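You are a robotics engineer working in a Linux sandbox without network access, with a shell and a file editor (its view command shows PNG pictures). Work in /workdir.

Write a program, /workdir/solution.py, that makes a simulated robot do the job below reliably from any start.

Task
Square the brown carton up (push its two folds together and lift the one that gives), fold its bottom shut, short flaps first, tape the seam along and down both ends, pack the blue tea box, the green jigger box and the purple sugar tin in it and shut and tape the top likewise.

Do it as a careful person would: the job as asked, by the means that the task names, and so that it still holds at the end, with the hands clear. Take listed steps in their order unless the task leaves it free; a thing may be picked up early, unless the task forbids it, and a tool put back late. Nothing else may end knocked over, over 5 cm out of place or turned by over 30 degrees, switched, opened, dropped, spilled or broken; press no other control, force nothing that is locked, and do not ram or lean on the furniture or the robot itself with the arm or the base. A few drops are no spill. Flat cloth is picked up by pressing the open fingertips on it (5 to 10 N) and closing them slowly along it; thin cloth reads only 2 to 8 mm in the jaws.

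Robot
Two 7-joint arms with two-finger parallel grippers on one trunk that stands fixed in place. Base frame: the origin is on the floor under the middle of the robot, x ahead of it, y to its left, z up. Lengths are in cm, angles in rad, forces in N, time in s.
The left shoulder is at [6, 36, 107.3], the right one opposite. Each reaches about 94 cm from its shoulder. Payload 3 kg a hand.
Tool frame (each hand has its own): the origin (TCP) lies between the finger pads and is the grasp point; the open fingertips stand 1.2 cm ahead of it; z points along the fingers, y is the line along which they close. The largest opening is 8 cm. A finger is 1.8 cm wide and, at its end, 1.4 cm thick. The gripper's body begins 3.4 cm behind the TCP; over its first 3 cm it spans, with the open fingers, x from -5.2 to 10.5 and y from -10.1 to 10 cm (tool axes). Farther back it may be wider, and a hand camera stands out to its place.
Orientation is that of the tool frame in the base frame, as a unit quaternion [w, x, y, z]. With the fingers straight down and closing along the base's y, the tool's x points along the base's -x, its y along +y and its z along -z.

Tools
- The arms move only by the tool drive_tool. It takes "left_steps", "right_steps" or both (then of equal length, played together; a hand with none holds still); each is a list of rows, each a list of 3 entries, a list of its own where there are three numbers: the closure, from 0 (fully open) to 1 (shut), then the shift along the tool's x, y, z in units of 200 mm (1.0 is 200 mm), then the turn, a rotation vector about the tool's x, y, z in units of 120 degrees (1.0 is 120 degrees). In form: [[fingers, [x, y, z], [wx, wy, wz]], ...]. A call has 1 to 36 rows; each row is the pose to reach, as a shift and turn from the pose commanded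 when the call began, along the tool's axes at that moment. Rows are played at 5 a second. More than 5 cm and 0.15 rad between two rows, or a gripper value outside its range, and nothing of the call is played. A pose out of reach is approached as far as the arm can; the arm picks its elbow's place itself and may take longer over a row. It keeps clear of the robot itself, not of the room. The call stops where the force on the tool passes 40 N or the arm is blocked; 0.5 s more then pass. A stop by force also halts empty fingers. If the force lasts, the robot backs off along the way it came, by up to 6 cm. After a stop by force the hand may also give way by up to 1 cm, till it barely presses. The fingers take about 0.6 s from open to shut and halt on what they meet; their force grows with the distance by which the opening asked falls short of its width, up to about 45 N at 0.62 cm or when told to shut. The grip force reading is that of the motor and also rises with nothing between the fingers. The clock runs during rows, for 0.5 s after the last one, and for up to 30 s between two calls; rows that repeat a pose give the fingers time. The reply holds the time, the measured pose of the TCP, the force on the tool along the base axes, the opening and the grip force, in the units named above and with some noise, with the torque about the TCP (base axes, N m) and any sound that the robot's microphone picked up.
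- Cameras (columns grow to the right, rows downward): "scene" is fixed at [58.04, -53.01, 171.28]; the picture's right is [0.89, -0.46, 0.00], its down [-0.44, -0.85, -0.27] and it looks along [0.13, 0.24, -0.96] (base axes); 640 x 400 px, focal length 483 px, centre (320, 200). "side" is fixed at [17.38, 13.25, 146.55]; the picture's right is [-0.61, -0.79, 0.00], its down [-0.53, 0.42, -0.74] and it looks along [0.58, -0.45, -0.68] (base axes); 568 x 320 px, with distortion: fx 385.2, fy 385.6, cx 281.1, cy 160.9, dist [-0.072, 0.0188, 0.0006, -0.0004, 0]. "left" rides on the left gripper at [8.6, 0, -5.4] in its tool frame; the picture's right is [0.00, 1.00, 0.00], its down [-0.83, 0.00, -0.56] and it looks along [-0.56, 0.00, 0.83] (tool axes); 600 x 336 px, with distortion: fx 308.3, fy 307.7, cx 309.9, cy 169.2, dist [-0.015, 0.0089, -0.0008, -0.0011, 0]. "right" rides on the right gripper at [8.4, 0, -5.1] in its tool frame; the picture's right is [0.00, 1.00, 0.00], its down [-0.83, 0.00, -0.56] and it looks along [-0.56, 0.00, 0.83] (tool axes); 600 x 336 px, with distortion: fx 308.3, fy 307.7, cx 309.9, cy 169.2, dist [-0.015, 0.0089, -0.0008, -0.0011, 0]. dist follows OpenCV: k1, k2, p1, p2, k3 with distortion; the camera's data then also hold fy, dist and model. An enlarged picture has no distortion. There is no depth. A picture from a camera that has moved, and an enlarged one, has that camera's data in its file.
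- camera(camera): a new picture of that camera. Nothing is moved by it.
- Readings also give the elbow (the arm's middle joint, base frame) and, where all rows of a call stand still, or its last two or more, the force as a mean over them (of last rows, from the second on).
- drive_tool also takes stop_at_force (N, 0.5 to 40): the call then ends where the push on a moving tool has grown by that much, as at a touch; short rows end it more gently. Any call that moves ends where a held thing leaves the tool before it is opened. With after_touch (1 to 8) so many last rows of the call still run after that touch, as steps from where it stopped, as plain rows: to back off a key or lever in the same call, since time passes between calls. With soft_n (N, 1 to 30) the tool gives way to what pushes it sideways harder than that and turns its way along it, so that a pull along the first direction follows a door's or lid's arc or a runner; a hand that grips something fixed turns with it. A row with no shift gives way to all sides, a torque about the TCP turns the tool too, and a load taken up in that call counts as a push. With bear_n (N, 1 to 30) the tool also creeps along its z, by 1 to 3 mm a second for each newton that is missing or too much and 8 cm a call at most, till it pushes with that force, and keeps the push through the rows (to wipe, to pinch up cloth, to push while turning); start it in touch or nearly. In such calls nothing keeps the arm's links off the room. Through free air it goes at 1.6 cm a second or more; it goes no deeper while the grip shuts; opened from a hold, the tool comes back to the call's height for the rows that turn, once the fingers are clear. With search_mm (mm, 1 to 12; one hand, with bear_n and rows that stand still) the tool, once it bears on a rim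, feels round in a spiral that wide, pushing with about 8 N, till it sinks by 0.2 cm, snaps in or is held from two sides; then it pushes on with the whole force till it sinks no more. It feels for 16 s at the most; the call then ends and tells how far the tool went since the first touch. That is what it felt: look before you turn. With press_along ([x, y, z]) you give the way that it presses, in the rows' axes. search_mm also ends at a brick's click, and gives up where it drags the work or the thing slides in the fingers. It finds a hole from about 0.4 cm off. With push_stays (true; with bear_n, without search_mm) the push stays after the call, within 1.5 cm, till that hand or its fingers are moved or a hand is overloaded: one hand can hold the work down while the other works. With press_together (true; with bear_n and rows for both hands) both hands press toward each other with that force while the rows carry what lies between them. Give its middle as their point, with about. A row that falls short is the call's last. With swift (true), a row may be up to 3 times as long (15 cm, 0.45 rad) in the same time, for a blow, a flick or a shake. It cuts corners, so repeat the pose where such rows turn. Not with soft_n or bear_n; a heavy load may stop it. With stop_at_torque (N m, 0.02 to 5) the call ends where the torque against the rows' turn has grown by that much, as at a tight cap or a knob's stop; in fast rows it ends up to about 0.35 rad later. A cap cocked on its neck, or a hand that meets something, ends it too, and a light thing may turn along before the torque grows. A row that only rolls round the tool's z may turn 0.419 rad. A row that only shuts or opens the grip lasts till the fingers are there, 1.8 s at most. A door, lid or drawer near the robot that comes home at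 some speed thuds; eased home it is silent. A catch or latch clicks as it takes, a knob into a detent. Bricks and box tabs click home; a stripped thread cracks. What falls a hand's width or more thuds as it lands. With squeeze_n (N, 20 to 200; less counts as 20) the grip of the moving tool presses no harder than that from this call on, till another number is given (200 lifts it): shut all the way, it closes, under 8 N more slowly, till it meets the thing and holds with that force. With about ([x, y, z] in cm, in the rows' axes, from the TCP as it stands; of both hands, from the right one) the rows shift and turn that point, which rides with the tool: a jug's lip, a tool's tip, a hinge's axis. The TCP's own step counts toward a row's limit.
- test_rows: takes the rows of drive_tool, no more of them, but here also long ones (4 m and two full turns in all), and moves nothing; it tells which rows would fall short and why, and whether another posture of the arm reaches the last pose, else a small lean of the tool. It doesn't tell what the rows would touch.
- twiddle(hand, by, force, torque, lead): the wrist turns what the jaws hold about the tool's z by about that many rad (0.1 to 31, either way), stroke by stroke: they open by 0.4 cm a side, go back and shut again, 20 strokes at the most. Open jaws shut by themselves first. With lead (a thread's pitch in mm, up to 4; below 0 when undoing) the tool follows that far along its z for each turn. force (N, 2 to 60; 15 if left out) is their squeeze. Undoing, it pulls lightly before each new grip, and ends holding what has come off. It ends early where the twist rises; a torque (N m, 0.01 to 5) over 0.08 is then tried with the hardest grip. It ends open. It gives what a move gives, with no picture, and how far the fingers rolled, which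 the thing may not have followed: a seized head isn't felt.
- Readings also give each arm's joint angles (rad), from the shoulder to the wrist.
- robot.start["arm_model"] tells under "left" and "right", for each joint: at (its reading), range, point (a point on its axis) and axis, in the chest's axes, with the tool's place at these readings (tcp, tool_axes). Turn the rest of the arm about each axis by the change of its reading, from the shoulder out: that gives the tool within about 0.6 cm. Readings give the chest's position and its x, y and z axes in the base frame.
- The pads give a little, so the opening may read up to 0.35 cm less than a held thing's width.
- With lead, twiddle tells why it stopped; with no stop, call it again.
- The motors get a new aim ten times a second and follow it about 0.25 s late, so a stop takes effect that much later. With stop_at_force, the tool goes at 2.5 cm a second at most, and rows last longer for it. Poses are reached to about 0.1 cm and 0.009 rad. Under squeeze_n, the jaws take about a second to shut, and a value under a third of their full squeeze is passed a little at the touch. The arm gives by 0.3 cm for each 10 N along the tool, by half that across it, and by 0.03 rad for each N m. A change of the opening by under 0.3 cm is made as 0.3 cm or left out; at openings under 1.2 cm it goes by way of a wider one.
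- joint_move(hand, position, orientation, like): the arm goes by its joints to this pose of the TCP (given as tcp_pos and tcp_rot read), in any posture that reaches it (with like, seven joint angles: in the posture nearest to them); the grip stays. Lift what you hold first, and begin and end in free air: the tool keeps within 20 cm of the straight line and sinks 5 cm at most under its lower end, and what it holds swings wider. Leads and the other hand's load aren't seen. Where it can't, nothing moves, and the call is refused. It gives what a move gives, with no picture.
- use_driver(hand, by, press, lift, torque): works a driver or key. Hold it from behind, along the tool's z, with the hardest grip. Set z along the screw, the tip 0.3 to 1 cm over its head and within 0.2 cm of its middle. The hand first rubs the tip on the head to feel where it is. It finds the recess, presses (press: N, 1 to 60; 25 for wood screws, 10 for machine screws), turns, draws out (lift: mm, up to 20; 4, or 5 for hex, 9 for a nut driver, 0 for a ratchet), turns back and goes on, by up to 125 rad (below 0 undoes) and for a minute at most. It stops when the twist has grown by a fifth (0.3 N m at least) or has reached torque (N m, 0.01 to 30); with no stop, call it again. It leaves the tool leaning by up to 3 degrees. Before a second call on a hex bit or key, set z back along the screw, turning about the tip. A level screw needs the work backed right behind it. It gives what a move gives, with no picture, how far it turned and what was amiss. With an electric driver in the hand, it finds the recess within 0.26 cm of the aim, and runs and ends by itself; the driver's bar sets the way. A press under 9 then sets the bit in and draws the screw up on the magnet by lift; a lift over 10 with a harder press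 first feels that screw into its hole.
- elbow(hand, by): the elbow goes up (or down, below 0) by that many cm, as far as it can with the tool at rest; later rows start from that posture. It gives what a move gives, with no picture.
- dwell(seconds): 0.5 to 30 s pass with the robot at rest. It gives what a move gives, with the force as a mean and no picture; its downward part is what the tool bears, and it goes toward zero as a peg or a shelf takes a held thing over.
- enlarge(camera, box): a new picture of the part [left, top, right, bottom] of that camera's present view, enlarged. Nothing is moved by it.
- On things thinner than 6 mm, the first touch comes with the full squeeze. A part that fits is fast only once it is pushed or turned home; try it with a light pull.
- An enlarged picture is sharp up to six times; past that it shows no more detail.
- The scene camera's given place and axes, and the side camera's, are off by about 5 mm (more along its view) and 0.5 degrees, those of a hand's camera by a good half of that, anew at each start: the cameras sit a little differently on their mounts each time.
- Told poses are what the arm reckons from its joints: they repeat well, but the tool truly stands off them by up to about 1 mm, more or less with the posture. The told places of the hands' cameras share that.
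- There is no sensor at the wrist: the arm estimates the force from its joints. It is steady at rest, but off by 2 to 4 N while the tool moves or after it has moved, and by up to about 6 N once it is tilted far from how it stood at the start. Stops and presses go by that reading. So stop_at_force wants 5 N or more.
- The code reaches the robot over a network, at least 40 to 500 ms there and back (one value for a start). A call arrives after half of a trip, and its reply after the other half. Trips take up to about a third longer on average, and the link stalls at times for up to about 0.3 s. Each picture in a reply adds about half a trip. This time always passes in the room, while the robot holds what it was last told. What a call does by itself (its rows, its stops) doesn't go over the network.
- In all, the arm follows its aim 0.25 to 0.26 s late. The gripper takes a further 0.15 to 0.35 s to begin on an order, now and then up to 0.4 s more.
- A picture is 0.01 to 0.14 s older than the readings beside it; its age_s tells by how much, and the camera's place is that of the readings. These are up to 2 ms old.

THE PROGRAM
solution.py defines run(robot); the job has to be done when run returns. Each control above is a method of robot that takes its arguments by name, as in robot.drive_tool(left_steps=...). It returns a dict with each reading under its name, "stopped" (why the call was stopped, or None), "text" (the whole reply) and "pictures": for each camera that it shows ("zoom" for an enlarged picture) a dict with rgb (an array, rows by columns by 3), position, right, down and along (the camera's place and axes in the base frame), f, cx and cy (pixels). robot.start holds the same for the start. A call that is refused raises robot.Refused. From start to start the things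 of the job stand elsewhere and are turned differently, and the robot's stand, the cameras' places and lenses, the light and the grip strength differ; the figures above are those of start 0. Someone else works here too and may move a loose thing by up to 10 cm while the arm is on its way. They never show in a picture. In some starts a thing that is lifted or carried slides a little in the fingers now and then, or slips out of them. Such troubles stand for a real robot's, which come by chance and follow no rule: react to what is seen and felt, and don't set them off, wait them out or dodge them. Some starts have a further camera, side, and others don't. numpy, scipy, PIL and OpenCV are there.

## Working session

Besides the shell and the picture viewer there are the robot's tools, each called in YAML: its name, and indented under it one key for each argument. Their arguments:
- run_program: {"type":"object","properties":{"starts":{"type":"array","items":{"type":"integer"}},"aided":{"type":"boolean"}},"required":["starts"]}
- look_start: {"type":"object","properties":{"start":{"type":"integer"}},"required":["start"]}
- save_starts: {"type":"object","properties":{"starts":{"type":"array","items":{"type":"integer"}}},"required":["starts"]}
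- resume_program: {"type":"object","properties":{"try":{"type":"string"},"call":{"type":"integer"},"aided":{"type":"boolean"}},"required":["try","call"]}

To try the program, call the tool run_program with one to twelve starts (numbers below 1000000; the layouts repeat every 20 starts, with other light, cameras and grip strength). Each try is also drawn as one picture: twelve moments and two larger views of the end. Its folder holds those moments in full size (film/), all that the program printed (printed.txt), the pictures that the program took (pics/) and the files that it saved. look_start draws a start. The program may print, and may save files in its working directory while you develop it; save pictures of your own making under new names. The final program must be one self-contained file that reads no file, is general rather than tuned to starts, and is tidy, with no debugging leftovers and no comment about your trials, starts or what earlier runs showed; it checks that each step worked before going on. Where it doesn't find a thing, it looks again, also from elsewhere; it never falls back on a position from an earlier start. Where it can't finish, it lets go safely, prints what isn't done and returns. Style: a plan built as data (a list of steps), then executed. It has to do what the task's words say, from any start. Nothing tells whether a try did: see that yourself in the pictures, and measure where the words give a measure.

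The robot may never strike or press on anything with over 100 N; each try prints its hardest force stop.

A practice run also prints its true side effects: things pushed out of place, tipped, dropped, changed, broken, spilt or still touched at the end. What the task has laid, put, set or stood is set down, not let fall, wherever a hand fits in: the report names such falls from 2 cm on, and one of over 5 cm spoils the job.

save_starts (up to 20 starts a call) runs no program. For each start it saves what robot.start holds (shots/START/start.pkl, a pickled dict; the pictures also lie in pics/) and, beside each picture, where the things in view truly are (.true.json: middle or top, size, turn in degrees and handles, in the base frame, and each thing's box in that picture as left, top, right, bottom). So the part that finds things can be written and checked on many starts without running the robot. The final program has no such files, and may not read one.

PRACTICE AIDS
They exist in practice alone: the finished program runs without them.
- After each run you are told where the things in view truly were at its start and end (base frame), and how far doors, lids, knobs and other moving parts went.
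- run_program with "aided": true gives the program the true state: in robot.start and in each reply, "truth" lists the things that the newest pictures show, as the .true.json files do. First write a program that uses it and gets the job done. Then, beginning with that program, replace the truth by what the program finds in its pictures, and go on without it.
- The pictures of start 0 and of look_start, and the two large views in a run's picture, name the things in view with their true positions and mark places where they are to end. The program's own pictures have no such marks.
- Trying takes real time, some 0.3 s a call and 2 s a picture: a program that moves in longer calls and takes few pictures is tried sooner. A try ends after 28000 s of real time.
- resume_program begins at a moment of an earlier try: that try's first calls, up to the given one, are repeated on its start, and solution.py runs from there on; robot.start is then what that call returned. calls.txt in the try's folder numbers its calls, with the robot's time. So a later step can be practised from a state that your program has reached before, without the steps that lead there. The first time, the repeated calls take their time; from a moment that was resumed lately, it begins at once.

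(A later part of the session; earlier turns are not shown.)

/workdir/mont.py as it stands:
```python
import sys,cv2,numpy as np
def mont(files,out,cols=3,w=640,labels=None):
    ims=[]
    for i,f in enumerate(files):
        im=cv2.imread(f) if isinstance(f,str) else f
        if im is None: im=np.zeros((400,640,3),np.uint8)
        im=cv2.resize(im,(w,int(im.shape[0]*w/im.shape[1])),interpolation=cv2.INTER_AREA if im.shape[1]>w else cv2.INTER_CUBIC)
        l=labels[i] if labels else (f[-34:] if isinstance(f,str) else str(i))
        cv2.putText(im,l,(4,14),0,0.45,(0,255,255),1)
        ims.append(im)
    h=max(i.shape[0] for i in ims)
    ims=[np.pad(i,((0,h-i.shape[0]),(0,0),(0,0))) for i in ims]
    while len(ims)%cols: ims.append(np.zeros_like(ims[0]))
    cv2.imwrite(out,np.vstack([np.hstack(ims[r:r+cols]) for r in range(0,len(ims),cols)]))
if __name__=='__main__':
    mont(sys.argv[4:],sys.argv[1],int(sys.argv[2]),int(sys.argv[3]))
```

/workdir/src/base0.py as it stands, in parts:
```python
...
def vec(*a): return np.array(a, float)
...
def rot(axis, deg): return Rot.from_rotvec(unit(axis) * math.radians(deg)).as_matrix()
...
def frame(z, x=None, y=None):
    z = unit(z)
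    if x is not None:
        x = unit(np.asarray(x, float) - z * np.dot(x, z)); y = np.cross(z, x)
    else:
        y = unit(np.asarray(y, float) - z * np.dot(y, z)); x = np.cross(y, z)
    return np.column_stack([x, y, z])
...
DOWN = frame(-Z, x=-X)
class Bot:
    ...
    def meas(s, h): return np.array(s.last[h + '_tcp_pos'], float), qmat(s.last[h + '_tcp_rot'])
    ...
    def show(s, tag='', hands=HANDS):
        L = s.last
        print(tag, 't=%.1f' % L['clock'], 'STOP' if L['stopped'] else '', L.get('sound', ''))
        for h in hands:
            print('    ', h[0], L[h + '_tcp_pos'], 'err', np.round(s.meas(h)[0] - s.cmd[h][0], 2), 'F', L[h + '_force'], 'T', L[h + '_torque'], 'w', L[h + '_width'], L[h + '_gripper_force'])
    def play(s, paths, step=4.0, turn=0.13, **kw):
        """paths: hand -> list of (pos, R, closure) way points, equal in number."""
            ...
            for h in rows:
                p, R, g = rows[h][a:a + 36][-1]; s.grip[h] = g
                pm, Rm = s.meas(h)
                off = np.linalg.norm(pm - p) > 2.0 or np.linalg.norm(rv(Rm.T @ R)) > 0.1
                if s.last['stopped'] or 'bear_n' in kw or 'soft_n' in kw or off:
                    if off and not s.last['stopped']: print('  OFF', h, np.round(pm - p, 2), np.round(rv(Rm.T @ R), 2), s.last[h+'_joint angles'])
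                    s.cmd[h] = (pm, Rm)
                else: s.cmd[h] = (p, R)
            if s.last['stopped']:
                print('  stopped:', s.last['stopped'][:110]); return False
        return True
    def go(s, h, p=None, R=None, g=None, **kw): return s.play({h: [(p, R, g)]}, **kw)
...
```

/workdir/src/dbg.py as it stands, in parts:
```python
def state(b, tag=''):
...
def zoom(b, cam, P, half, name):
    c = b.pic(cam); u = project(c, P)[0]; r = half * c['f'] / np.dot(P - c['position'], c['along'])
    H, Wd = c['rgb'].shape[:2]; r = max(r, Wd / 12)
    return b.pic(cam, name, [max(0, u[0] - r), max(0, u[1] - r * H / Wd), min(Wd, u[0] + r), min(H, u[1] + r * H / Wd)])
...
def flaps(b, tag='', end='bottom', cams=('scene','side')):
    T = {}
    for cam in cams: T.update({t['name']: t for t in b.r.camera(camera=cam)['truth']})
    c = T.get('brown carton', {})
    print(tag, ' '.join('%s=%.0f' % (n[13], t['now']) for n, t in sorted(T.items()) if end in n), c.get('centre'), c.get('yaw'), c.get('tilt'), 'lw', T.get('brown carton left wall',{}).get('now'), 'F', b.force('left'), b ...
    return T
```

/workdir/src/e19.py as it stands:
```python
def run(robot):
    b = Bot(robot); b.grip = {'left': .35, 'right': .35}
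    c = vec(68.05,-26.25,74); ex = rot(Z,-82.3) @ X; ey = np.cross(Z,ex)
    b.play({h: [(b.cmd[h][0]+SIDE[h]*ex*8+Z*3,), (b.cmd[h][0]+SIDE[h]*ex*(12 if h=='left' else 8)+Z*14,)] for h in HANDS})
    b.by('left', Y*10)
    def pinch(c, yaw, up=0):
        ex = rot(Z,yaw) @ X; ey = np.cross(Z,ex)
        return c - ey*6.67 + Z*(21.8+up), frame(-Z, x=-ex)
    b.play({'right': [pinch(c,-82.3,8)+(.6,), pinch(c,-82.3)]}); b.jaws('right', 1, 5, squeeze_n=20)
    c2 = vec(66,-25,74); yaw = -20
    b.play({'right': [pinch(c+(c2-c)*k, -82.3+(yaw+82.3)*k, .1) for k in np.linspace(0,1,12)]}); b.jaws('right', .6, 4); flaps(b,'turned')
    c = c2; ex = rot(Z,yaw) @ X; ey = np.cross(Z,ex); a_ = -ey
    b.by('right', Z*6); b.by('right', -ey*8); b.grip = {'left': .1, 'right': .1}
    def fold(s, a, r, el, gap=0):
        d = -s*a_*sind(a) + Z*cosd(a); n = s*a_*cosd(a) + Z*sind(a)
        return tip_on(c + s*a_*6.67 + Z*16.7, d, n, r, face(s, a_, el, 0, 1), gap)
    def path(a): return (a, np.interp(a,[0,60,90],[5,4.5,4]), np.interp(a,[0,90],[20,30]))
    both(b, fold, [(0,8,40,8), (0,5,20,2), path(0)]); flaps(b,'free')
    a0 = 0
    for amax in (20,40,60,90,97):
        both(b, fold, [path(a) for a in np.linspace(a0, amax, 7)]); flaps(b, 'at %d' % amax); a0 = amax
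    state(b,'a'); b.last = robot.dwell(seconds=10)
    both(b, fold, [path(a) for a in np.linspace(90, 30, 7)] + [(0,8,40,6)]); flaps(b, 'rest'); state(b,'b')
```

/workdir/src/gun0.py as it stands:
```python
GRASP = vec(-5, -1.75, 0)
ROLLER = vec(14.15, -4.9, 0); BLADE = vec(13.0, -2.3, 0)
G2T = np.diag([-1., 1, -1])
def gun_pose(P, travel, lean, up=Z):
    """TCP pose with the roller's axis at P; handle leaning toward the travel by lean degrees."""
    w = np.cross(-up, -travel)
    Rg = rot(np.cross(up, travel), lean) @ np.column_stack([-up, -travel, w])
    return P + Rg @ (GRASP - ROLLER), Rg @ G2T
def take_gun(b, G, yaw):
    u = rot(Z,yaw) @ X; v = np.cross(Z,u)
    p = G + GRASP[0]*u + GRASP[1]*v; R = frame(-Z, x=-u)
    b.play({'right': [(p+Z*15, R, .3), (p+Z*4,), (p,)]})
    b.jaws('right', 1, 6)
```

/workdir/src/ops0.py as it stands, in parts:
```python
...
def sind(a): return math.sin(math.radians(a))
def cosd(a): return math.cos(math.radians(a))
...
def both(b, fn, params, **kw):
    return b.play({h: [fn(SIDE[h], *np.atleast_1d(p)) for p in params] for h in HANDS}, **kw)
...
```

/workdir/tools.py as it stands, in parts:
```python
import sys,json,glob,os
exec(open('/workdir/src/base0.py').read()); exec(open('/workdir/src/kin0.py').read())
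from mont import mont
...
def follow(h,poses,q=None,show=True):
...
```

```bash
cd /workdir; cat runs/022_start7/printed.txt; echo; cat runs/021_start7/printed.txt; echo; head -8 runs/026_start13/printed.txt; grep -n "def run" -A40 runs/022_start7/solution.py | tail -22; tail -1 runs/034_start7/calls.txt
```

```text
push 1.53 [-10.03, 1.35] [23.53, 1.62] [-6.6 32.6  7. ] [  6.  -30.9  -1.1] [3.0] [3.0] ([65.6, -26.6, 74.2], 0)
12 [-10.13, 1.35] [23.14, 3.9] [-2.2 22.4  3.3] [  2.9 -21.7  -1.6] [14.1] [14.1] ([65.6, -26.5, 74.2], 0)
30 [-10.52, 2.8] [22.49, 6.21] [ 0.   8.  -0.5] [ 1.6 -6.1 -1.2] [20.8] [20.8] ([65.3, -26.3, 75.5], 1)
120 [-4.52, 14.26] [14.79, 12.9] [-1.6  2.8 -0.7] [ 0.6 -2.9 -2.8] [59.5] [120.5] ([65.8, -29.8, 80.9], 45)
135 [-3.09, 15.55] [12.96, 13.4] [-3.1  7.1  0.9] [ 1.8 -4.7 -3.1] [45.0] [135.0] ([65.9, -30.5, 81.6], 52)
  stopped: stopped in row 6 (left hand): the force on the tool passed its limit at 40 N (the readings are from after the 
148 [-3.74, 15.93] [12.23, 13.48] [-4.2  3.5 -0.8] [ 3.6 -3.4 -3.5] [45.0] [135.0] ([66.0, -29.5, 81.8], 54)
== a t=28 bb=0 fb=0 lb=0 rb=-0 bt=0 ft=0 lt=0 rt=-0 bw=45 lw=135 rw=135 | carton [66.0, -29.5, 81.8] -84.0 54 
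120 [-4.55, 14.29] [14.79, 12.88] [-1.7  1.1 -0.9] [ 1.3  0.  -2.5] [59.4] [120.6] ([65.7, -29.9, 80.9], 45)
down [-10.67, 1.96] [10.78, 13.59] [-1.3  1.7 -1.3] [ 2.6 -2.4 -2.9] [77.6] [102.4] ([65.4, -28.1, 74.8], 4)
off [-14.69, 2.02] [12.73, 13.5] [-1.1  0.2 -1. ] [ 1.4  0.4 -1.5] [89.3] [89.3] ([65.4, -28.1, 74.2], 0)
== b t=40 bb=0 fb=0 lb=0 rb=-0 bt=0 ft=0 lt=0 rt=-0 bw=91 lw=89 rw=89 | carton [65.4, -28.1, 74.2] -83.0 0 

push 1.53 [-10.03, 1.35] [23.53, 1.62] [-6.6 32.6  7. ] [  6.  -30.9  -1.1] [3.0] [3.0] ([65.6, -26.6, 74.2], 0)
12 [-10.13, 1.35] [23.14, 3.9] [-2.2 22.4  3.3] [  2.9 -21.7  -1.6] [14.1] [14.1] ([65.6, -26.5, 74.2], 0)
30 [-10.52, 2.8] [22.49, 6.21] [ 0.   8.  -0.5] [ 1.6 -6.1 -1.2] [20.8] [20.8] ([65.3, -26.3, 75.5], 1)
60 [-9.32, 8.13] [21.38, 8.36] [-1.6  5.  -1.1] [ 2.5 -6.3 -2.9] [54.6] [54.6] ([65.4, -27.0, 77.8], 20)
90 [-7.61, 11.12] [18.21, 11.42] [-1.   3.  -1.3] [ 2.5 -5.2 -1.5] [88.4] [88.4] ([65.5, -28.0, 79.2], 32)
105 [-6.67, 12.09] [16.08, 12.42] [-2.1  3.2 -1.6] [-0.6 -2.4 -3.1] [75.6] [104.4] ([65.6, -28.6, 79.8], 36)
120 [-5.98, 12.84] [13.54, 13.24] [-1.6  3.  -1. ] [ 2.2 -3.  -3.7] [60.0] [120.0] ([65.6, -29.1, 80.2], 40)
== a t=27 bb=0 fb=0 lb=0 rb=-0 bt=0 ft=0 lt=0 rt=-0 bw=60 lw=120 rw=120 | carton [65.6, -29.1, 80.2] -83.0 40 
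105 [-6.64, 12.05] [16.04, 12.36] [-1.2  1.8 -0.9] [ 1.3 -1.8 -3.2] [75.4] [104.6] ([65.5, -28.6, 79.8], 36)
down [-10.7, 1.99] [12.1, 13.47] [-2.   0.8 -0.9] [-0.6 -1.1 -2.7] [88.9] [88.9] ([65.2, -26.7, 74.8], 3)
off [-14.71, 2.02] [13.17, 13.45] [-0.4  0.5 -1.1] [ 1.6  0.2 -1.9] [76.4] [76.4] ([65.2, -25.7, 74.2], 0)
== b t=39 bb=0 fb=0 lb=0 rb=-0 bt=0 ft=-0 lt=0 rt=-0 bw=113 lw=67 rw=67 | carton [65.2, -25.7, 74.2] -83.0 0 

==  t=0 bb=0 fb=0 lb=0 bt=0 ft=0 lt=0 bw=178 lw=2 | carton [68.8, -19.4, 74.2] -73.0 0 
12 F 20.2 ([14.6, 165.5], [68.8, -19.7, 74.2], 0)
30 F 6.6 ([20.7, 159.3], [68.5, -19.4, 75.5], 1)
136 F 9.3 ([135.0, 45.0], [69.9, -23.4, 81.6], 52)
down F 1.9 ([102.5, 77.5], [69.0, -21.2, 74.9], 4)
==  t=36 bb=0 fb=0 lb=0 rb=-0 bt=0 ft=-0 lt=0 rt=-0 bw=99 lw=81 rw=81 | carton [69.0, -21.0, 74.2] -73.0 0 
   (45, 8, -0.5, 0.5) ('l', [65.8, -10.5, 82.9], [0.5, 5.0, 1.5]) ('r', [72.3, -31.6, 82.9], [-2.0, -1.8, -0.7])
    ('l', [65.8, -10.5, 85.9], [0.2, 2.4, 0.6]) ('r', [72.2, -31.4, 85.9], [-1.2, -0.2, 0.7])
187-        A = (9.5 - 19*math.cos(r), .35+19*math.sin(r)); C = (9.5+13*math.cos(t-r), .35+13*math.sin(t-r))
188-        return finger(-1, A[0]+pre, A[1]+lift, tl, gap, np.interp(th,[15,50],[.27,.8])), finger(1, C[0]-pre, C[1]+lift, tr, gap, np.interp(th,[15,50],[.65,.8]))
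189-    def sweep(P, tag='', **kw):
190-        b.play({'left':[p[0] for p in P], 'right':[p[1] for p in P]}, **kw)
191-        if tag: rep(tag)
192-    b.grip = {'left': .35, 'right': .35}
193-    sweep([pose(2,0,-.7,0,0,15), pose(2,0,-.7,0,0,1)]); sweep([pose(2,0,-.7,0,0)], step=.3)
194-    P = 1.2
195-    for k in range(3):
196-        sweep([pose(2,0,P,0,0)], step=.3)
197-        if k < 2: P += (33 - F()) * .04
198-    rep('push %.2f' % P)
199-    def level(th): t = math.radians(th); return math.degrees(math.atan2(13*math.sin(t), 19+13*math.cos(t)))
200-    def roll(th): return level(th)*np.interp(th,[12,50],[0,1]) + np.interp(th,[100,148],[0,15])
201-    def nom(th): return pose(th, roll(th), np.interp(th,[6,15,30,45],[P,.9,.3,0]), np.interp(th,[30,110,148],[0,28,39]), np.interp(th,[30,110],[0,10]))
202-    sweep([nom(a) for a in range(3,13)], '12'); sweep([nom(a) for a in range(14,31,2)], '30')
203-    sweep([nom(a) for a in range(33,121,3)], '120'); sweep([nom(a) for a in range(123,136,3)], '135'); sweep([nom(a) for a in range(138,149,2)], '148')
204-    state(b,'a')
205-    sweep([nom(a) for a in range(144,119,-4)], '120')
206-    sweep([pose(120-24*k, roll(120)+(6-roll(120))*k, 0, 31+9*min(1,2*k)-5*max(0,2*k-1), 10) for k in np.linspace(.1,1,10)], 'down')
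207-    b.play({'left': [(b.cmd['left'][0]-ex*4,)], 'right': [(b.cmd['right'][0]+ex*2,), ]}, step=.4); rep('off')
208-    b.play({'left': [(b.cmd['left'][0]-ex*4+Z*20,)], 'right': [(b.cmd['right'][0]+ex*4+Z*10,), ]}); state(b,'b')
118 294.7 s camera
```

```bash
cd /workdir
sed -i 's/ex = rot(Z,-82.3) @ X/ex = rot(Z,-81.8) @ X/; s/pinch(c,-82.3,8)/pinch(c,-81.5,8)/; s/pinch(c,-82.3)/pinch(c,-81.5)/; s/-82.3+(yaw+82.3)\*k/-81.5+(yaw+81.5)*k/' src/e19.py
python3 - <<'EOF'
s=open('/workdir/src/e19.py').read()
s=s.replace("""        both(b, fold, [path(a) for a in np.linspace(a0, amax, 7)]); flaps(b, 'at %d' % amax); a0 = amax""","""        ok = both(b, fold, [path(a) for a in np.linspace(a0, amax, 7)]); flaps(b, 'at %d' % amax); a0 = amax
        if not ok: return""").replace("(20,40,60,90,97)","(30,45,60,90,99)")
open('/workdir/src/e19.py','w').write(s)
EOF
./mk e19
```

```text
(no output)
```

resume_program:
  try: "runs/034_start7"
  call: 118
  aided: true

```text
start 7: the program ran to its end; ended at 350 s after 36 calls; force stops 0; side effects: none; picture: runs/035_start7/film.png
truly, at the start (base frame, cm): brown carton middle [65.2, -26.4, 74.2], turned -83.0 degrees; blue tea box middle [75.6, -5.8, 76.1], turned 95.0 degrees; brown carton inside top [60.8, -27.0, 80.8], turned -83.0 degrees; green jigger box middle [76.8, 15.2, 76.1], turned 19.0 degrees; purple sugar tin middle [66.3, 5.7, 76.0], turned 93.0 degrees; brown carton left bottom flap middle [56.9, -24.5, 74.8], turned to 0.0 degrees (shut 90.0, open 0.0); brown carton front bottom flap middle [56.9, -27.5, 74.2], turned to 0.0 degrees (shut 90.0, open 0.0); brown carton back bottom flap middle [58.6, -40.4, 75.0], turned to 0.0 degrees (shut 90.0, open 0.0); brown carton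 left wall middle [64.8, -23.4, 74.8], turned to 2.0 degrees (shut 90.0, open 0.0); brown carton right bottom flap middle [59.4, -43.3, 74.4], turned to -0.0 degrees (shut 90.0, open 0.0); brown carton back wall middle [66.9, -39.3, 75.0], turned to 178.0 degrees (shut 90.0, open 0.0); brown carton right wall middle [67.3, -42.3, 74.4], turned to 2.0 degrees (shut 90.0, open 0.0); brown carton left top flap middle [72.8, -22.4, 74.8], turned to 0.0 degrees (shut 90.0, open 0.0); brown carton front top flap middle [73.5, -25.3, 74.2], turned to 0.0 degrees (shut 90.0, open 0.0); brown carton back top flap middle [75.2, -38.2, 75.0], turned to 0.0 degrees (shut 90.0, open 0.0)
truly, at the end (base frame, cm): brown carton middle [63.9, -31.2, 85.6], turned -20.0 degrees; blue tea box middle [75.6, -5.8, 76.1], turned 95.0 degrees; brown carton inside top [66.2, -24.9, 90.1], turned -20.0 degrees; green jigger box middle [76.8, 15.2, 76.1], turned 19.0 degrees; purple sugar tin middle [66.3, 5.7, 76.0], turned 93.0 degrees; brown carton back bottom flap middle [67.8, -21.2, 92.7], turned to 53.0 degrees (shut 90.0, open 0.0); brown carton front bottom flap middle [64.8, -28.7, 92.7], turned to 53.0 degrees (shut 90.0, open 0.0); brown carton back wall middle [68.7, -18.7, 85.6], turned to 91.0 degrees (shut 90.0, open 0.0); brown carton left bottom flap middle [60.3, -22.8, 90.5], turned to 87.4 degrees (shut 90.0, open 0.0); brown carton right bottom flap middle [72.3, -27.1, 90.5], turned to 87.4 degrees (shut 90.0, open 0.0); brown carton left wall middle [57.2, -21.6, 85.6], turned to 89.0 degrees (shut 90.0, open 0.0); brown carton right wall middle [75.4, -28.3, 85.6], turned to 89.0 degrees (shut 90.0, open 0.0); brown carton front top flap middle [63.9, -31.2, 77.3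], turned to 0.8 degrees (shut 90.0, open 0.0); brown carton back top flap middle [68.7, -18.8, 77.3], turned to 1.1 degrees (shut 90.0, open 0.0); brown carton left top flap middle [57.2, -21.6, 77.7], turned to 0.0 degrees (shut 90.0, open 0.0); brown carton right top flap middle [75.4, -28.3, 77.7], turned to -0.0 degrees (shut 90.0, open 0.0)
truly, parts that move: brown carton left bottom flap turns from 90 (shut) to 0 (open) degrees: 0 at the start, 0 to 138.6 on the way, 87.4 at the end; brown carton front bottom flap turns from 90 (shut) to 0 (open) degrees: 0 at the start, -1 to 90.4 on the way, 53 at the end; brown carton back bottom flap turns from 90 (shut) to 0 (open) degrees: 0 at the start, 0 to 90.4 on the way, 53 at the end; brown carton left wall turns from 90 (shut) to 0 (open) degrees: 2 at the start, 2 to 89.7 on the way, 89 at the end; brown carton right bottom flap turns from 90 (shut) to 0 (open) degrees: -0 at the start, -0 to 139.2 on the way, 87.4 at the end; brown carton back wall turns from 90 (shut) to 0 (open) degrees: 178 at the start, 90.3 to 178 on the way, 91 at the end; brown carton right wall turns from 90 (shut) to 0 (open) degrees: 2 at the start, 2 to 89.7 on the way, 89 at the end; brown carton left top flap turns from 90 (shut) to 0 (open) degrees: 0 at the start, 0 to 0 on the way, 0 at the end
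turned b=0 f=-1 l=84 r=84 [63.5, -31.5, 85.6] -20.0 90 lw 87.0 F [-2.1  1.4 -1.2] [ 1.   0.1 -2. ]
free b=0 f=-0 l=84 r=84 [63.5, -31.2, 85.6] -20.0 90 lw 87.0 F [-1.3 -0.2 -1.4] [-0.2 -3.8 -3.9]
at 30 b=24 f=24 l=84 r=84 [63.9, -31.3, 85.6] -20.0 90 lw 89.0 F [1.2 7.4 1.6] [ -1.8 -10.3  -2.9]
at 45 b=40 f=39 l=85 r=86 [64.0, -31.3, 85.6] -20.0 90 lw 89.7 F [-0.3  8.6 -0.6] [ -2.1 -10.9  -2.7]
at 60 b=55 f=55 l=87 r=87 [63.9, -31.3, 85.6] -20.0 90 lw 89.3 F [0.9 5.1 3.2] [-0.8 -8.5  1.7]
at 90 b=85 f=85 l=89 r=89 [63.9, -31.2, 85.6] -20.0 90 lw 89.3 F [-1.9  0.2  5.4] [ 1.1 -2.8  4.3]
at 99 b=90 f=90 l=90 r=90 [63.9, -31.2, 85.6] -20.0 90 lw 89.3 F [-1.7 -0.5  8. ] [ 1.9 -2.9  8.6]
== a t=333 bb=90 fb=90 lb=90 rb=90 bt=1 ft=1 lt=0 rt=-0 bw=91 lw=89 rw=89 | carton [63.9, -31.2, 85.6] -20.0 90 
rest b=53 f=53 l=87 r=87 [63.9, -31.2, 85.6] -20.0 90 lw 89.0 F [-0.3  0.2 -0.1] [ 2.2 -0.9 -3.4]
== b t=349 bb=53 fb=53 lb=87 rb=87 bt=1 ft=1 lt=0 rt=-0 bw=91 lw=89 rw=89 | carton [63.9, -31.2, 85.6] -20.0 90
```

```bash
cd /workdir; tail -1 runs/035_start7/calls.txt
python3 - <<'EOF'
from tools import *
exec(open('src/ops0.py').read()); exec(open('src/gun0.py').read())
c=vec(66.25,-25,74); ex=rot(Z,-20)@X; ey=np.cross(Z,ex)
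u=rot(Z,10)@X; G=vec(75,-65.1,76.9); p=G-5*u-1.75*np.cross(Z,u); R=frame(-Z,x=-u)
for dz in (0,-6.3):
  g=lambda x,z,l: gun_pose(c+x*ex+(z+dz)*Z,-ex,l)
  follow('right',[(p+Z*10,R),(p,R),(vec(62,-58,100),R),(vec(72,-48,112),g(0,0,0)[1]),g(15,20,5),g(11,11,5),g(11,18,5),g(0,18,30),g(-10,18,55),g(-11,11,55),g(-13,11,20)]); print()
R=rot(ey,-15)@frame(-Z,x=-ex); print(R[:,2])
follow('left',[(c+Z*30-7*ex,R),(c+Z*18-7*ex,R)])
EOF
```

```text
154 349.9 s camera
[ 70.4 -67.7  86.9] err 0.00 margin 0.91 [-0.35  0.76 -0.13  1.48  0.12  0.91 -0.69] wrist [ 63. -63. 108.]
[ 70.4 -67.7  76.9] err 0.00 margin 0.79 [-0.37  0.94 -0.11  1.44  0.13  0.77 -0.7 ] wrist [ 63. -63.  98.]
[ 62. -58. 100.] err 0.00 margin 0.90 [-0.23  0.23 -0.16  1.96  0.04  0.95 -0.58] wrist [ 54. -55. 121.]
[ 72. -48. 112.] err 0.00 margin 1.01 [-0.51  0.52  0.01  1.63  1.48  1.7   0.99] wrist [ 58. -65. 117.]
[ 81.7 -30.6 113.4] err 0.00 margin 1.09 [-0.3   0.61  0.16  1.46  1.58  1.37  0.98] wrist [ 67. -47. 118.]
[ 78.  -29.3 104.4] err 0.00 margin 1.11 [-0.33  0.62  0.19  1.66  1.6   1.36  0.77] wrist [ 65. -46. 110.]
[ 78.  -29.3 111.4] err 0.00 margin 1.16 [-0.34  0.51  0.21  1.66  1.59  1.36  0.88] wrist [ 64. -46. 116.]
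[ 59.8 -22.7 110.2] err 0.00 margin 0.68 [-0.37  0.02  0.28  2.36  1.75  1.39  0.22] wrist [ 47. -40. 117.]
[ 43.8 -16.8 105.6] err 0.00 margin 0.17 [-0.27 -0.35  0.32  2.87  1.94  1.44 -0.36] wrist [ 32. -35. 113.]
[ 42.9 -16.5  98.6] err 0.00 margin 0.16 [-0.28 -0.1   0.32  2.86  1.95  1.46 -0.6 ] wrist [ 33. -35. 107.]
[ 50.7 -19.3 104.1] err 0.00 margin 0.21 [-0.3  -0.08  0.26  2.65  1.85  1.42  0.2 ] wrist [ 39. -37. 112.]

[ 70.4 -67.7  86.9] err 0.00 margin 0.91 [-0.35  0.76 -0.13  1.48  0.12  0.91 -0.69] wrist [ 63. -63. 108.]
[ 70.4 -67.7  76.9] err 0.00 margin 0.79 [-0.37  0.94 -0.11  1.44  0.13  0.77 -0.7 ] wrist [ 63. -63.  98.]
[ 62. -58. 100.] err 0.00 margin 0.90 [-0.23  0.23 -0.16  1.96  0.04  0.95 -0.58] wrist [ 54. -55. 121.]
[ 72. -48. 112.] err 0.00 margin 1.01 [-0.51  0.52  0.01  1.63  1.48  1.7   0.99] wrist [ 58. -65. 117.]
[ 81.7 -30.6 107.1] err 0.00 margin 1.04 [-0.3   0.69  0.16  1.47  1.58  1.37  0.88] wrist [ 68. -48. 112.]
[ 78.  -29.3  98.1] err 0.00 margin 1.00 [-0.33  0.73  0.19  1.63  1.6   1.36  0.69] wrist [ 65. -47. 104.]
[ 78.  -29.3 105.1] err 0.00 margin 1.06 [-0.35  0.61  0.22  1.66  1.59  1.35  0.78] wrist [ 65. -46. 111.]
[ 59.8 -22.7 103.9] err 0.00 margin 0.68 [-0.4   0.16  0.3   2.36  1.75  1.39  0.08] wrist [ 48. -40. 111.]
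[ 43.8 -16.8  99.3] err 0.00 margin 0.20 [-0.34 -0.11  0.37  2.84  1.94  1.46 -0.57] wrist [ 34. -35. 107.]
[ 42.9 -16.5  92.3] err 0.00 margin 0.21 [-0.36  0.17  0.36  2.79  1.91  1.45 -0.8 ] wrist [ 35. -35. 101.]
[ 50.7 -19.3  97.8] err 0.00 margin 0.27 [-0.41  0.12  0.36  2.62  1.83  1.42  0.04] wrist [ 40. -38. 106.]

[ 0.24321035 -0.08852133 -0.96592583]
[ 59.7 -22.6 104. ] err 0.00 margin 0.79 [ 0.73  0.73  0.2   1.14 -0.3   1.06  0.63] wrist [ 50. -14. 122.]
[ 59.7 -22.6  92. ] err 0.00 margin 0.89 [ 0.74  0.84  0.16  1.26 -0.32  0.83  0.67] wrist [ 50. -13. 110.]
```

```bash
cd /workdir; cat > src/e21.py <<'EOF'
def run(robot):
    b = Bot(robot); b.grip = {'left': .1, 'right': .1}
    c = vec(66.25,-25,74); ex = rot(Z,-20) @ X; ey = np.cross(Z,ex)
    W = lambda x,y,z: c + x*ex + y*ey + z*Z
    RL = rot(ey,-12) @ frame(-Z, x=-ex)
    b.play({'left': [(W(-3,18,34),), (W(-7,0,30), RL, .5)], 'right': [(vec(64,-50,104), None), (vec(66,-60,100), rot(Z,10)@DOWN, .3)]})
    b.go('left', W(-7,0,23)); b.go('left', W(-7,0,18.6), step=1); flaps(b,'a'); b.go('left', W(-7,0,17.9), step=.2); flaps(b,'held')
    take_gun(b, vec(75,-65.1,76.9), 10); b.show(hands=['right'])
    g = lambda x,z,l: gun_pose(W(x,0,z), -ex, l)
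    b.play({'right': [(vec(68,-66,90),), (vec(68,-62,102),), (vec(74,-50,112), g(0,0,0)[1]), g(16,18,5), g(13,11.8,5)]}); b.show(hands=['right'])
    zoom(b, 'side', W(11,0,15), 14, 'z0')
    b.go('right', *g(10,11.8,5), step=.15, stop_at_force=6); b.show(hands=['right'])
    P = b.meas('right')[0] + b.meas('right')[1] @ G2T @ (ROLLER-GRASP); print('roller', (P-c)@ex, (P-c)@ey, P[2]-74); flaps(b,'touch')
    b.go('right', *g(10.3,11.8,5), step=.2); b.show(hands=['right']); flaps(b,'press')
    b.go('right', *g(10.3,16.3,5), step=.5); b.show(hands=['right']); flaps(b,'up'); zoom(b, 'scene', W(11,0,15), 14, 'z1')
    b.play({'right': [g(9.5+(1.5-.7*cosd(a))*cosd(a), 16.55+1.25*sind(a), 5) for a in range(0,91,15)] + [g(6,17.8,5)]}, step=.5); b.show(hands=['right']); flaps(b,'top')
    zoom(b, 'scene', W(8,0,15), 14, 'z2'); zoom(b, 'side', W(8,0,15), 14, 'z3'); state(b)
EOF
./mk e21
```

```text
(no output)
```

resume_program:
  try: "runs/035_start7"
  call: 154
  aided: true

```text
start 7: the program ran to its end; ended at 430 s after 38 calls; force stops 0; side effects: kit carton back bottom is still touched; kit carton front bottom is still touched; kit tape gun is still touched; picture: runs/036_start7/film.png
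truly, at the start (base frame, cm): brown carton middle [65.2, -26.4, 74.2], turned -83.0 degrees; blue tea box middle [75.6, -5.8, 76.1], turned 95.0 degrees; brown carton inside top [60.8, -27.0, 80.8], turned -83.0 degrees; green jigger box middle [76.8, 15.2, 76.1], turned 19.0 degrees; purple sugar tin middle [66.3, 5.7, 76.0], turned 93.0 degrees; brown carton left bottom flap middle [56.9, -24.5, 74.8], turned to 0.0 degrees (shut 90.0, open 0.0); brown carton front bottom flap middle [56.9, -27.5, 74.2], turned to 0.0 degrees (shut 90.0, open 0.0); brown carton back bottom flap middle [58.6, -40.4, 75.0], turned to 0.0 degrees (shut 90.0, open 0.0); brown carton left wall middle [64.8, -23.4, 74.8], turned to 2.0 degrees (shut 90.0, open 0.0); brown carton right bottom flap middle [59.4, -43.3, 74.4], turned to -0.0 degrees (shut 90.0, open 0.0); brown carton back wall middle [66.9, -39.3, 75.0], turned to 178.0 degrees (shut 90.0, open 0.0); brown carton right wall middle [67.3, -42.3, 74.4], turned to 2.0 degrees (shut 90.0, open 0.0); brown carton left top flap middle [72.8, -22.4, 74.8], turned to 0.0 degrees (shut 90.0, open 0.0); brown carton front top flap middle [73.5, -25.3, 74.2], turned to 0.0 degrees (shut 90.0, open 0.0); brown carton back top flap middle [75.2, -38.2, 75.0], turned to 0.0 degrees (shut 90.0, open 0.0)
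truly, at the end (base frame, cm): brown carton middle [64.0, -31.0, 85.6], turned -18.0 degrees; blue tea box middle [75.6, -5.8, 76.1], turned 95.0 degrees; brown carton inside top [66.1, -24.7, 90.1], turned -18.0 degrees; green jigger box middle [76.8, 15.2, 76.1], turned 19.0 degrees; purple sugar tin middle [66.3, 5.7, 76.0], turned 93.0 degrees; brown carton left bottom flap middle [60.2, -22.8, 90.3], turned to 89.6 degrees (shut 90.0, open 0.0); brown carton left wall middle [57.1, -21.7, 85.6], turned to 88.4 degrees (shut 90.0, open 0.0); brown carton front bottom flap middle [65.1, -27.9, 90.8], turned to 89.1 degrees (shut 90.0, open 0.0); brown carton back bottom flap middle [67.5, -21.6, 90.8], turned to 89.3 degrees (shut 90.0, open 0.0); teal tape gun middle [76.0, -26.3, 106.6], turned 58.0 degrees; brown carton back wall middle [68.5, -18.4, 85.6], turned to 91.6 degrees (shut 90.0, open 0.0); brown carton right bottom flap middle [72.3, -26.6, 90.3], turned to 89.6 degrees (shut 90.0, open 0.0); brown carton left top flap middle [57.1, -21.7, 77.7], turned to 0.0 degrees (shut 90.0, open 0.0); brown carton front top flap middle [64.0, -31.0, 77.3], turned to 1.6 degrees (shut 90.0, open 0.0); brown carton back top flap middle [68.5, -18.5, 77.3], turned to 0.2 degrees (shut 90.0, open 0.0); brown carton right wall middle [75.5, -27.7, 85.6], turned to 88.4 degrees (shut 90.0, open 0.0)
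truly, parts that move: brown carton left bottom flap turns from 90 (shut) to 0 (open) degrees: 0 at the start, 0 to 90 on the way, 89.6 at the end; brown carton front bottom flap turns from 90 (shut) to 0 (open) degrees: 0 at the start, -1 to 90.4 on the way, 89.1 at the end; brown carton back bottom flap turns from 90 (shut) to 0 (open) degrees: 0 at the start, 0 to 90.4 on the way, 89.3 at the end; brown carton left wall turns from 90 (shut) to 0 (open) degrees: 2 at the start, 2 to 89.7 on the way, 88.4 at the end; brown carton right bottom flap turns from 90 (shut) to 0 (open) degrees: -0 at the start, -0 to 90 on the way, 89.6 at the end; brown carton back wall turns from 90 (shut) to 0 (open) degrees: 178 at the start, 90.3 to 178 on the way, 91.6 at the end; brown carton right wall turns from 90 (shut) to 0 (open) degrees: 2 at the start, 2 to 89.7 on the way, 88.4 at the end; brown carton left top flap turns from 90 (shut) to 0 (open) degrees: 0 at the start, 0 to 0 on the way, 0 at the end
a b=81 f=81 l=89 r=89 [63.9, -31.2, 85.6] -20.0 90 lw 89.1 F [-2.7  1.3  7.1] [ 0.   0.9 -2.6]
held b=88 f=88 l=90 r=90 [63.9, -31.2, 85.6] -20.0 90 lw 89.0 F [-2.3  1.1  8.7] [ 0.   0.8 -2.8]
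 t=367.7  
     r [70.4, -67.81, 77.0] err [ 0.02 -0.12  0.1 ] F [-0.6, -1.0, 1.1] T [0.2, -0.28, 0.03] w 2.2 16.2
  OFF right [ -9.36 -26.88   1.06] [-0.94  0.49  0.83] [-0.489, 1.07, -0.005, 0.459, 0.572, 2.143, 0.222]
 t=372.1  
     r [70.49, -56.83, 106.21] err [0. 0. 0.] F [1.7, -2.1, -7.8] T [0.33, 0.38, -0.06] w 2.2 21.2
 t=416.1  
     r [77.11, -29.04, 105.35] err [ 0.08 -0.12  0.2 ] F [2.5, -4.7, -7.7] T [0.0, -0.73, -0.41] w 2.24 22.0
roller 10.542672814697214 -0.017281746603173182 11.970873112549924
touch b=89 f=89 l=90 r=90 [64.0, -31.0, 85.6] -18.0 90 lw 88.4 F [-3.5  1.8  8. ] [ 2.5 -4.7 -7.7]
 t=418.0  
     r [77.32, -29.02, 105.32] err [0.01 0.01 0.17] F [2.9, -2.9, -9.1] T [0.26, -0.43, -0.07] w 2.24 22.4
press b=89 f=89 l=90 r=90 [64.0, -31.0, 85.6] -18.0 90 lw 88.4 F [-3.3  1.8  8.2] [ 2.9 -2.9 -9.1]
 t=421.3  
     r [77.29, -29.08, 109.85] err [-0.02 -0.05  0.2 ] F [2.1, -3.5, -8.0] T [0.29, -0.25, -0.13] w 2.22 22.0
up b=89 f=89 l=90 r=90 [64.0, -31.0, 85.6] -18.0 90 lw 88.4 F [-3.   1.7  7.9] [ 2.1 -3.5 -8. ]
 t=426.6  
     r [73.21, -27.59, 111.3] err [-0.06 -0.04  0.15] F [2.2, -2.1, -8.7] T [0.28, -0.08, 0.15] w 2.2 20.9
top b=89 f=89 l=90 r=90 [64.0, -31.0, 85.6] -18.0 90 lw 88.4 F [-2.6  1.1  7.7] [ 2.2 -2.1 -8.7]
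==  t=427 bb=89 fb=89 lb=90 rb=90 bt=0 ft=2 lt=0 bw=92 lw=88 rw=88 | carton [64.0, -31.0, 85.6] -18.0 90 | ape gun [76.0, -26.3, 106.6] 58.0 113
```

```bash
cd /workdir; python3 mont.py v/m.png 2 640 runs/036_start7/z0.png runs/036_start7/z1.png runs/036_start7/z2.png runs/036_start7/z3.png; tail -22 runs/036_start7/calls.txt | tr '\n' ';'
```

```text
171 404.9 s drive_tool;172 412.9 s drive_tool;173 416.1 s drive_tool;174 416.4 s camera;175 416.7 s camera;176 418.0 s drive_tool;177 418.2 s camera;178 418.6 s camera;179 421.3 s drive_tool;180 421.5 s camera;181 421.9 s camera;182 422.3 s camera;183 422.7 s enlarge;184 426.6 s drive_tool;185 426.8 s camera;186 427.2 s camera;187 427.6 s camera;188 427.9 s enlarge;189 428.4 s camera;190 428.7 s enlarge;191 429.2 s camera;192 429.5 s camera;
```

View /workdir/v/m.png

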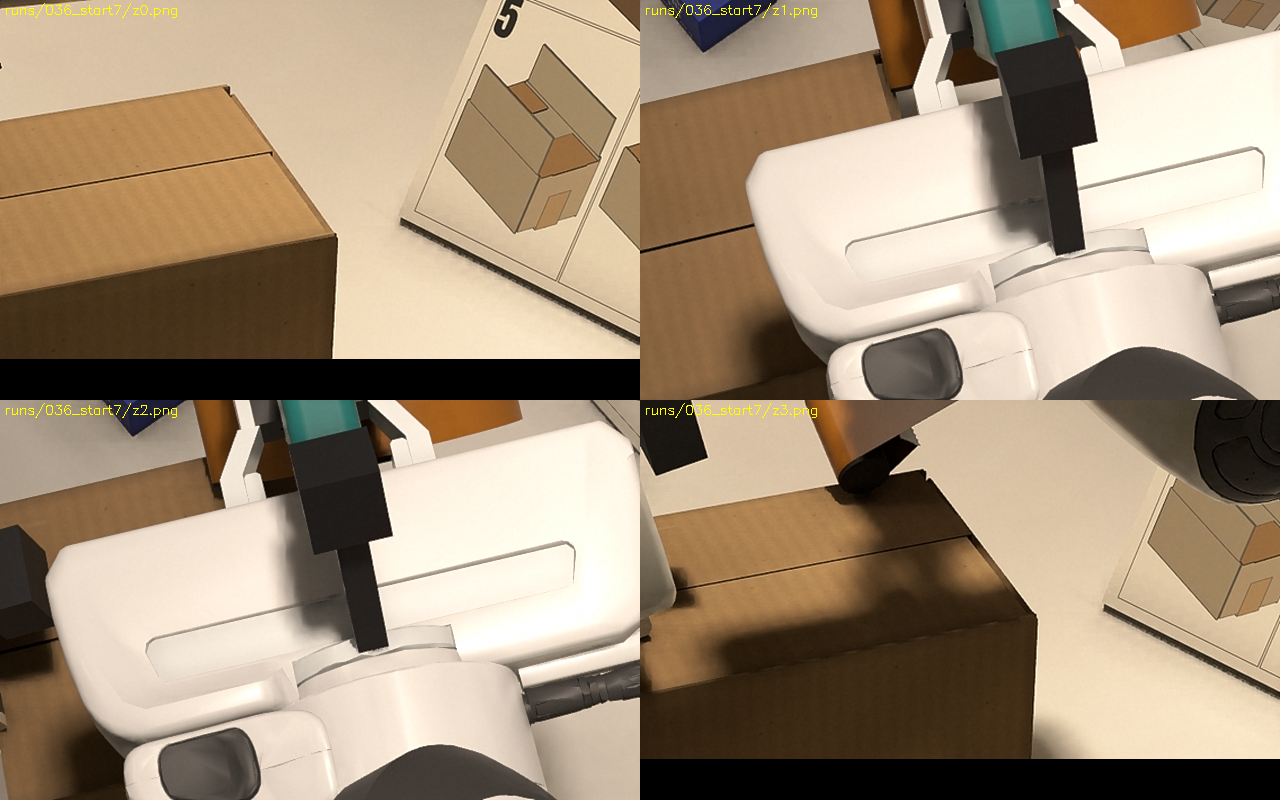

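```bash
cd /workdir
sed -i "s/b.jaws('right', 1, 6)/b.jaws('right', 1, 6, squeeze_n=200)/" src/gun0.py
sed -i "s/(vec(68,-66,90),), (vec(68,-62,102),), (vec(74,-50,112), g(0,0,0)\[1\])/(vec(68,-66,90),), (vec(60,-52,104),), (vec(68,-42,114), g(0,0,0)[1])/; s/zoom(b, 'scene', W(11,0,15), 14, 'z1')/zoom(b, 'side', W(11,0,15), 14, 'z1')/" src/e21.py
python3 - <<'EOF'
s=open('/workdir/src/base0.py').read()
s=s.replace("""            if s.last['stopped']:
                print(""","""                if off and not s.last['stopped'] and not kw: raise RuntimeError('fell short')
            if s.last['stopped']:
                print(""")
open('/workdir/src/base0.py','w').write(s)
EOF
./mk e21
```

```text
(no output)
```

resume_program:
  try: "runs/035_start7"
  call: 154
  aided: true

```text
start 7: the program ran to its end; ended at 393 s after 33 calls; force stops 0; side effects: kit carton back bottom is still touched; kit carton front bottom is still touched; kit tape gun is still touched; picture: runs/037_start7/film.png
truly, at the start (base frame, cm): brown carton middle [65.2, -26.4, 74.2], turned -83.0 degrees; blue tea box middle [75.6, -5.8, 76.1], turned 95.0 degrees; brown carton inside top [60.8, -27.0, 80.8], turned -83.0 degrees; green jigger box middle [76.8, 15.2, 76.1], turned 19.0 degrees; purple sugar tin middle [66.3, 5.7, 76.0], turned 93.0 degrees; brown carton left bottom flap middle [56.9, -24.5, 74.8], turned to 0.0 degrees (shut 90.0, open 0.0); brown carton front bottom flap middle [56.9, -27.5, 74.2], turned to 0.0 degrees (shut 90.0, open 0.0); brown carton back bottom flap middle [58.6, -40.4, 75.0], turned to 0.0 degrees (shut 90.0, open 0.0); brown carton left wall middle [64.8, -23.4, 74.8], turned to 2.0 degrees (shut 90.0, open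 0.0); brown carton right bottom flap middle [59.4, -43.3, 74.4], turned to -0.0 degrees (shut 90.0, open 0.0); brown carton back wall middle [66.9, -39.3, 75.0], turned to 178.0 degrees (shut 90.0, open 0.0); brown carton right wall middle [67.3, -42.3, 74.4], turned to 2.0 degrees (shut 90.0, open 0.0); brown carton left top flap middle [72.8, -22.4, 74.8], turned to 0.0 degrees (shut 90.0, open 0.0); brown carton front top flap middle [73.5, -25.3, 74.2], turned to 0.0 degrees (shut 90.0, open 0.0); brown carton back top flap middle [75.2, -38.2, 75.0], turned to 0.0 degrees (shut 90.0, open 0.0)
truly, at the end (base frame, cm): brown carton middle [62.2, -30.6, 85.7], turned -20.0 degrees; blue tea box middle [75.6, -5.8, 76.1], turned 95.0 degrees; brown carton inside top [64.5, -24.3, 90.1], turned -20.0 degrees; green jigger box middle [76.8, 15.2, 76.1], turned 19.0 degrees; purple sugar tin middle [66.3, 5.7, 76.0], turned 93.0 degrees; brown carton left bottom flap middle [58.5, -22.2, 90.4], turned to 89.3 degrees (shut 90.0, open 0.0); brown carton front bottom flap middle [63.3, -27.5, 91.0], turned to 85.3 degrees (shut 90.0, open 0.0); brown carton back bottom flap middle [65.6, -21.2, 91.0], turned to 85.6 degrees (shut 90.0, open 0.0); teal tape gun middle [76.1, -28.7, 106.3], turned -22.0 degrees; brown carton left wall middle [55.4, -21.1, 85.6], turned to 89.9 degrees (shut 90.0, open 0.0); brown carton back wall middle [66.7, -18.1, 85.7], turned to 90.1 degrees (shut 90.0, open 0.0); brown carton right bottom flap middle [70.4, -26.5, 90.4], turned to 89.3 degrees (shut 90.0, open 0.0); brown carton left top flap middle [55.4, -21.1, 77.7], turned to -0.0 degrees (shut 90.0, open 0.0); brown carton right wall middle [73.6, -27.6, 85.7], turned to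 89.9 degrees (shut 90.0, open 0.0); brown carton front top flap middle [62.2, -30.6, 77.3], turned to 1.0 degrees (shut 90.0, open 0.0); brown carton back top flap middle [66.7, -18.1, 77.3], turned to 0.7 degrees (shut 90.0, open 0.0)
truly, parts that move: brown carton left bottom flap turns from 90 (shut) to 0 (open) degrees: 0 at the start, 0 to 89.6 on the way, 89.3 at the end; brown carton front bottom flap turns from 90 (shut) to 0 (open) degrees: 0 at the start, 0 to 89.3 on the way, 85.3 at the end; brown carton back bottom flap turns from 90 (shut) to 0 (open) degrees: 0 at the start, 0 to 89.6 on the way, 85.6 at the end; brown carton left wall turns from 90 (shut) to 0 (open) degrees: 2 at the start, 2 to 89.9 on the way, 89.9 at the end; brown carton right bottom flap turns from 90 (shut) to 0 (open) degrees: -0 at the start, -0 to 89.6 on the way, 89.3 at the end; brown carton back wall turns from 90 (shut) to 0 (open) degrees: 178 at the start, 90.1 to 178 on the way, 90.1 at the end; brown carton right wall turns from 90 (shut) to 0 (open) degrees: 2 at the start, 2 to 89.9 on the way, 89.9 at the end; brown carton left top flap turns from 90 (shut) to 0 (open) degrees: 0 at the start, 0 to 0 on the way, -0 at the end
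a b=81 f=81 l=89 r=89 [63.9, -31.2, 85.6] -20.0 90 lw 89.1 F [-2.7  1.3  7.1] [ 0.   0.9 -2.6]
held b=88 f=88 l=90 r=90 [63.9, -31.2, 85.6] -20.0 90 lw 89.0 F [-2.3  1.   8.6] [-0.1  0.8 -2.7]
 t=365.9  
     r [70.36, -67.79, 76.94] err [-0.02 -0.1   0.04] F [0.0, -1.8, -0.6] T [0.19, 0.04, -0.15] w 2.2 41.6
 t=373.9  
     r [79.85, -29.92, 105.09] err [ 0.    0.03 -0.06] F [0.9, -2.4, -8.6] T [0.36, 0.0, 0.12] w 2.2 42.2
  stopped: stopped in row 19 (right hand): the force on the tool changed by as much as was asked; the commanded pose now 
 t=379.2 STOP 
     r [77.75, -29.26, 105.13] err [0. 0. 0.] F [3.0, -3.8, -7.4] T [-0.01, -0.51, 0.0] w 2.2 42.1
roller 11.210125987040652 -0.07619014944888866 11.751263604008471
touch b=85 f=85 l=89 r=89 [63.9, -31.2, 85.7] -20.0 90 lw 88.9 F [-1.3  1.1  6.6] [ 3.  -3.8 -7.4]
 t=381.5  
     r [77.42, -29.03, 105.22] err [ 0.11 -0.    0.07] F [6.9, -6.0, -7.4] T [-0.31, -1.18, 0.08] w 2.22 41.9
press b=85 f=85 l=89 r=89 [63.9, -31.2, 85.6] -19.0 90 lw 88.9 F [-4.7  2.2  6.6] [ 6.9 -6.  -7.4]
 t=384.8  
     r [77.46, -29.07, 109.61] err [ 0.15 -0.04 -0.04] F [5.1, -3.6, -9.4] T [0.26, -0.88, 0.0] w 2.22 41.9
up b=85 f=85 l=89 r=89 [63.8, -31.1, 85.7] -19.0 90 lw 88.9 F [-4.6  2.   6.1] [ 5.1 -3.6 -9.4]
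 t=390.1  
     r [73.52, -27.65, 111.26] err [ 0.25 -0.1   0.11] F [5.8, -5.2, -7.0] T [-0.17, -1.02, 0.03] w 2.38 42.0
top b=86 f=85 l=89 r=89 [62.2, -30.6, 85.7] -20.0 90 lw 89.9 F [-4.5  1.6  6. ] [ 5.8 -5.2 -7. ]
==  t=390 bb=86 fb=85 lb=89 rb=89 bt=1 ft=1 lt=-0 bw=90 lw=90 rw=90 | carton [62.2, -30.6, 85.7] -20.0 90 | ape gun [76.1, -28.7, 106.3] -22.0 90
```

```bash
cd /workdir; python3 mont.py v/m.png 2 640 runs/037_start7/z0.png runs/037_start7/z1.png runs/037_start7/z2.png runs/037_start7/z3.png; tail -24 runs/037_start7/calls.txt | tr '\n' ';'
```

```text
164 365.9 s drive_tool;165 373.9 s drive_tool;166 374.1 s camera;167 374.5 s enlarge;168 379.2 s drive_tool;169 379.4 s camera;170 379.9 s camera;171 381.5 s drive_tool;172 381.7 s camera;173 382.1 s camera;174 384.8 s drive_tool;175 385.1 s camera;176 385.5 s camera;177 385.9 s camera;178 386.2 s enlarge;179 390.1 s drive_tool;180 390.3 s camera;181 390.7 s camera;182 391.1 s camera;183 391.5 s enlarge;184 391.8 s camera;185 392.2 s enlarge;186 392.6 s camera;187 393.0 s camera;
```

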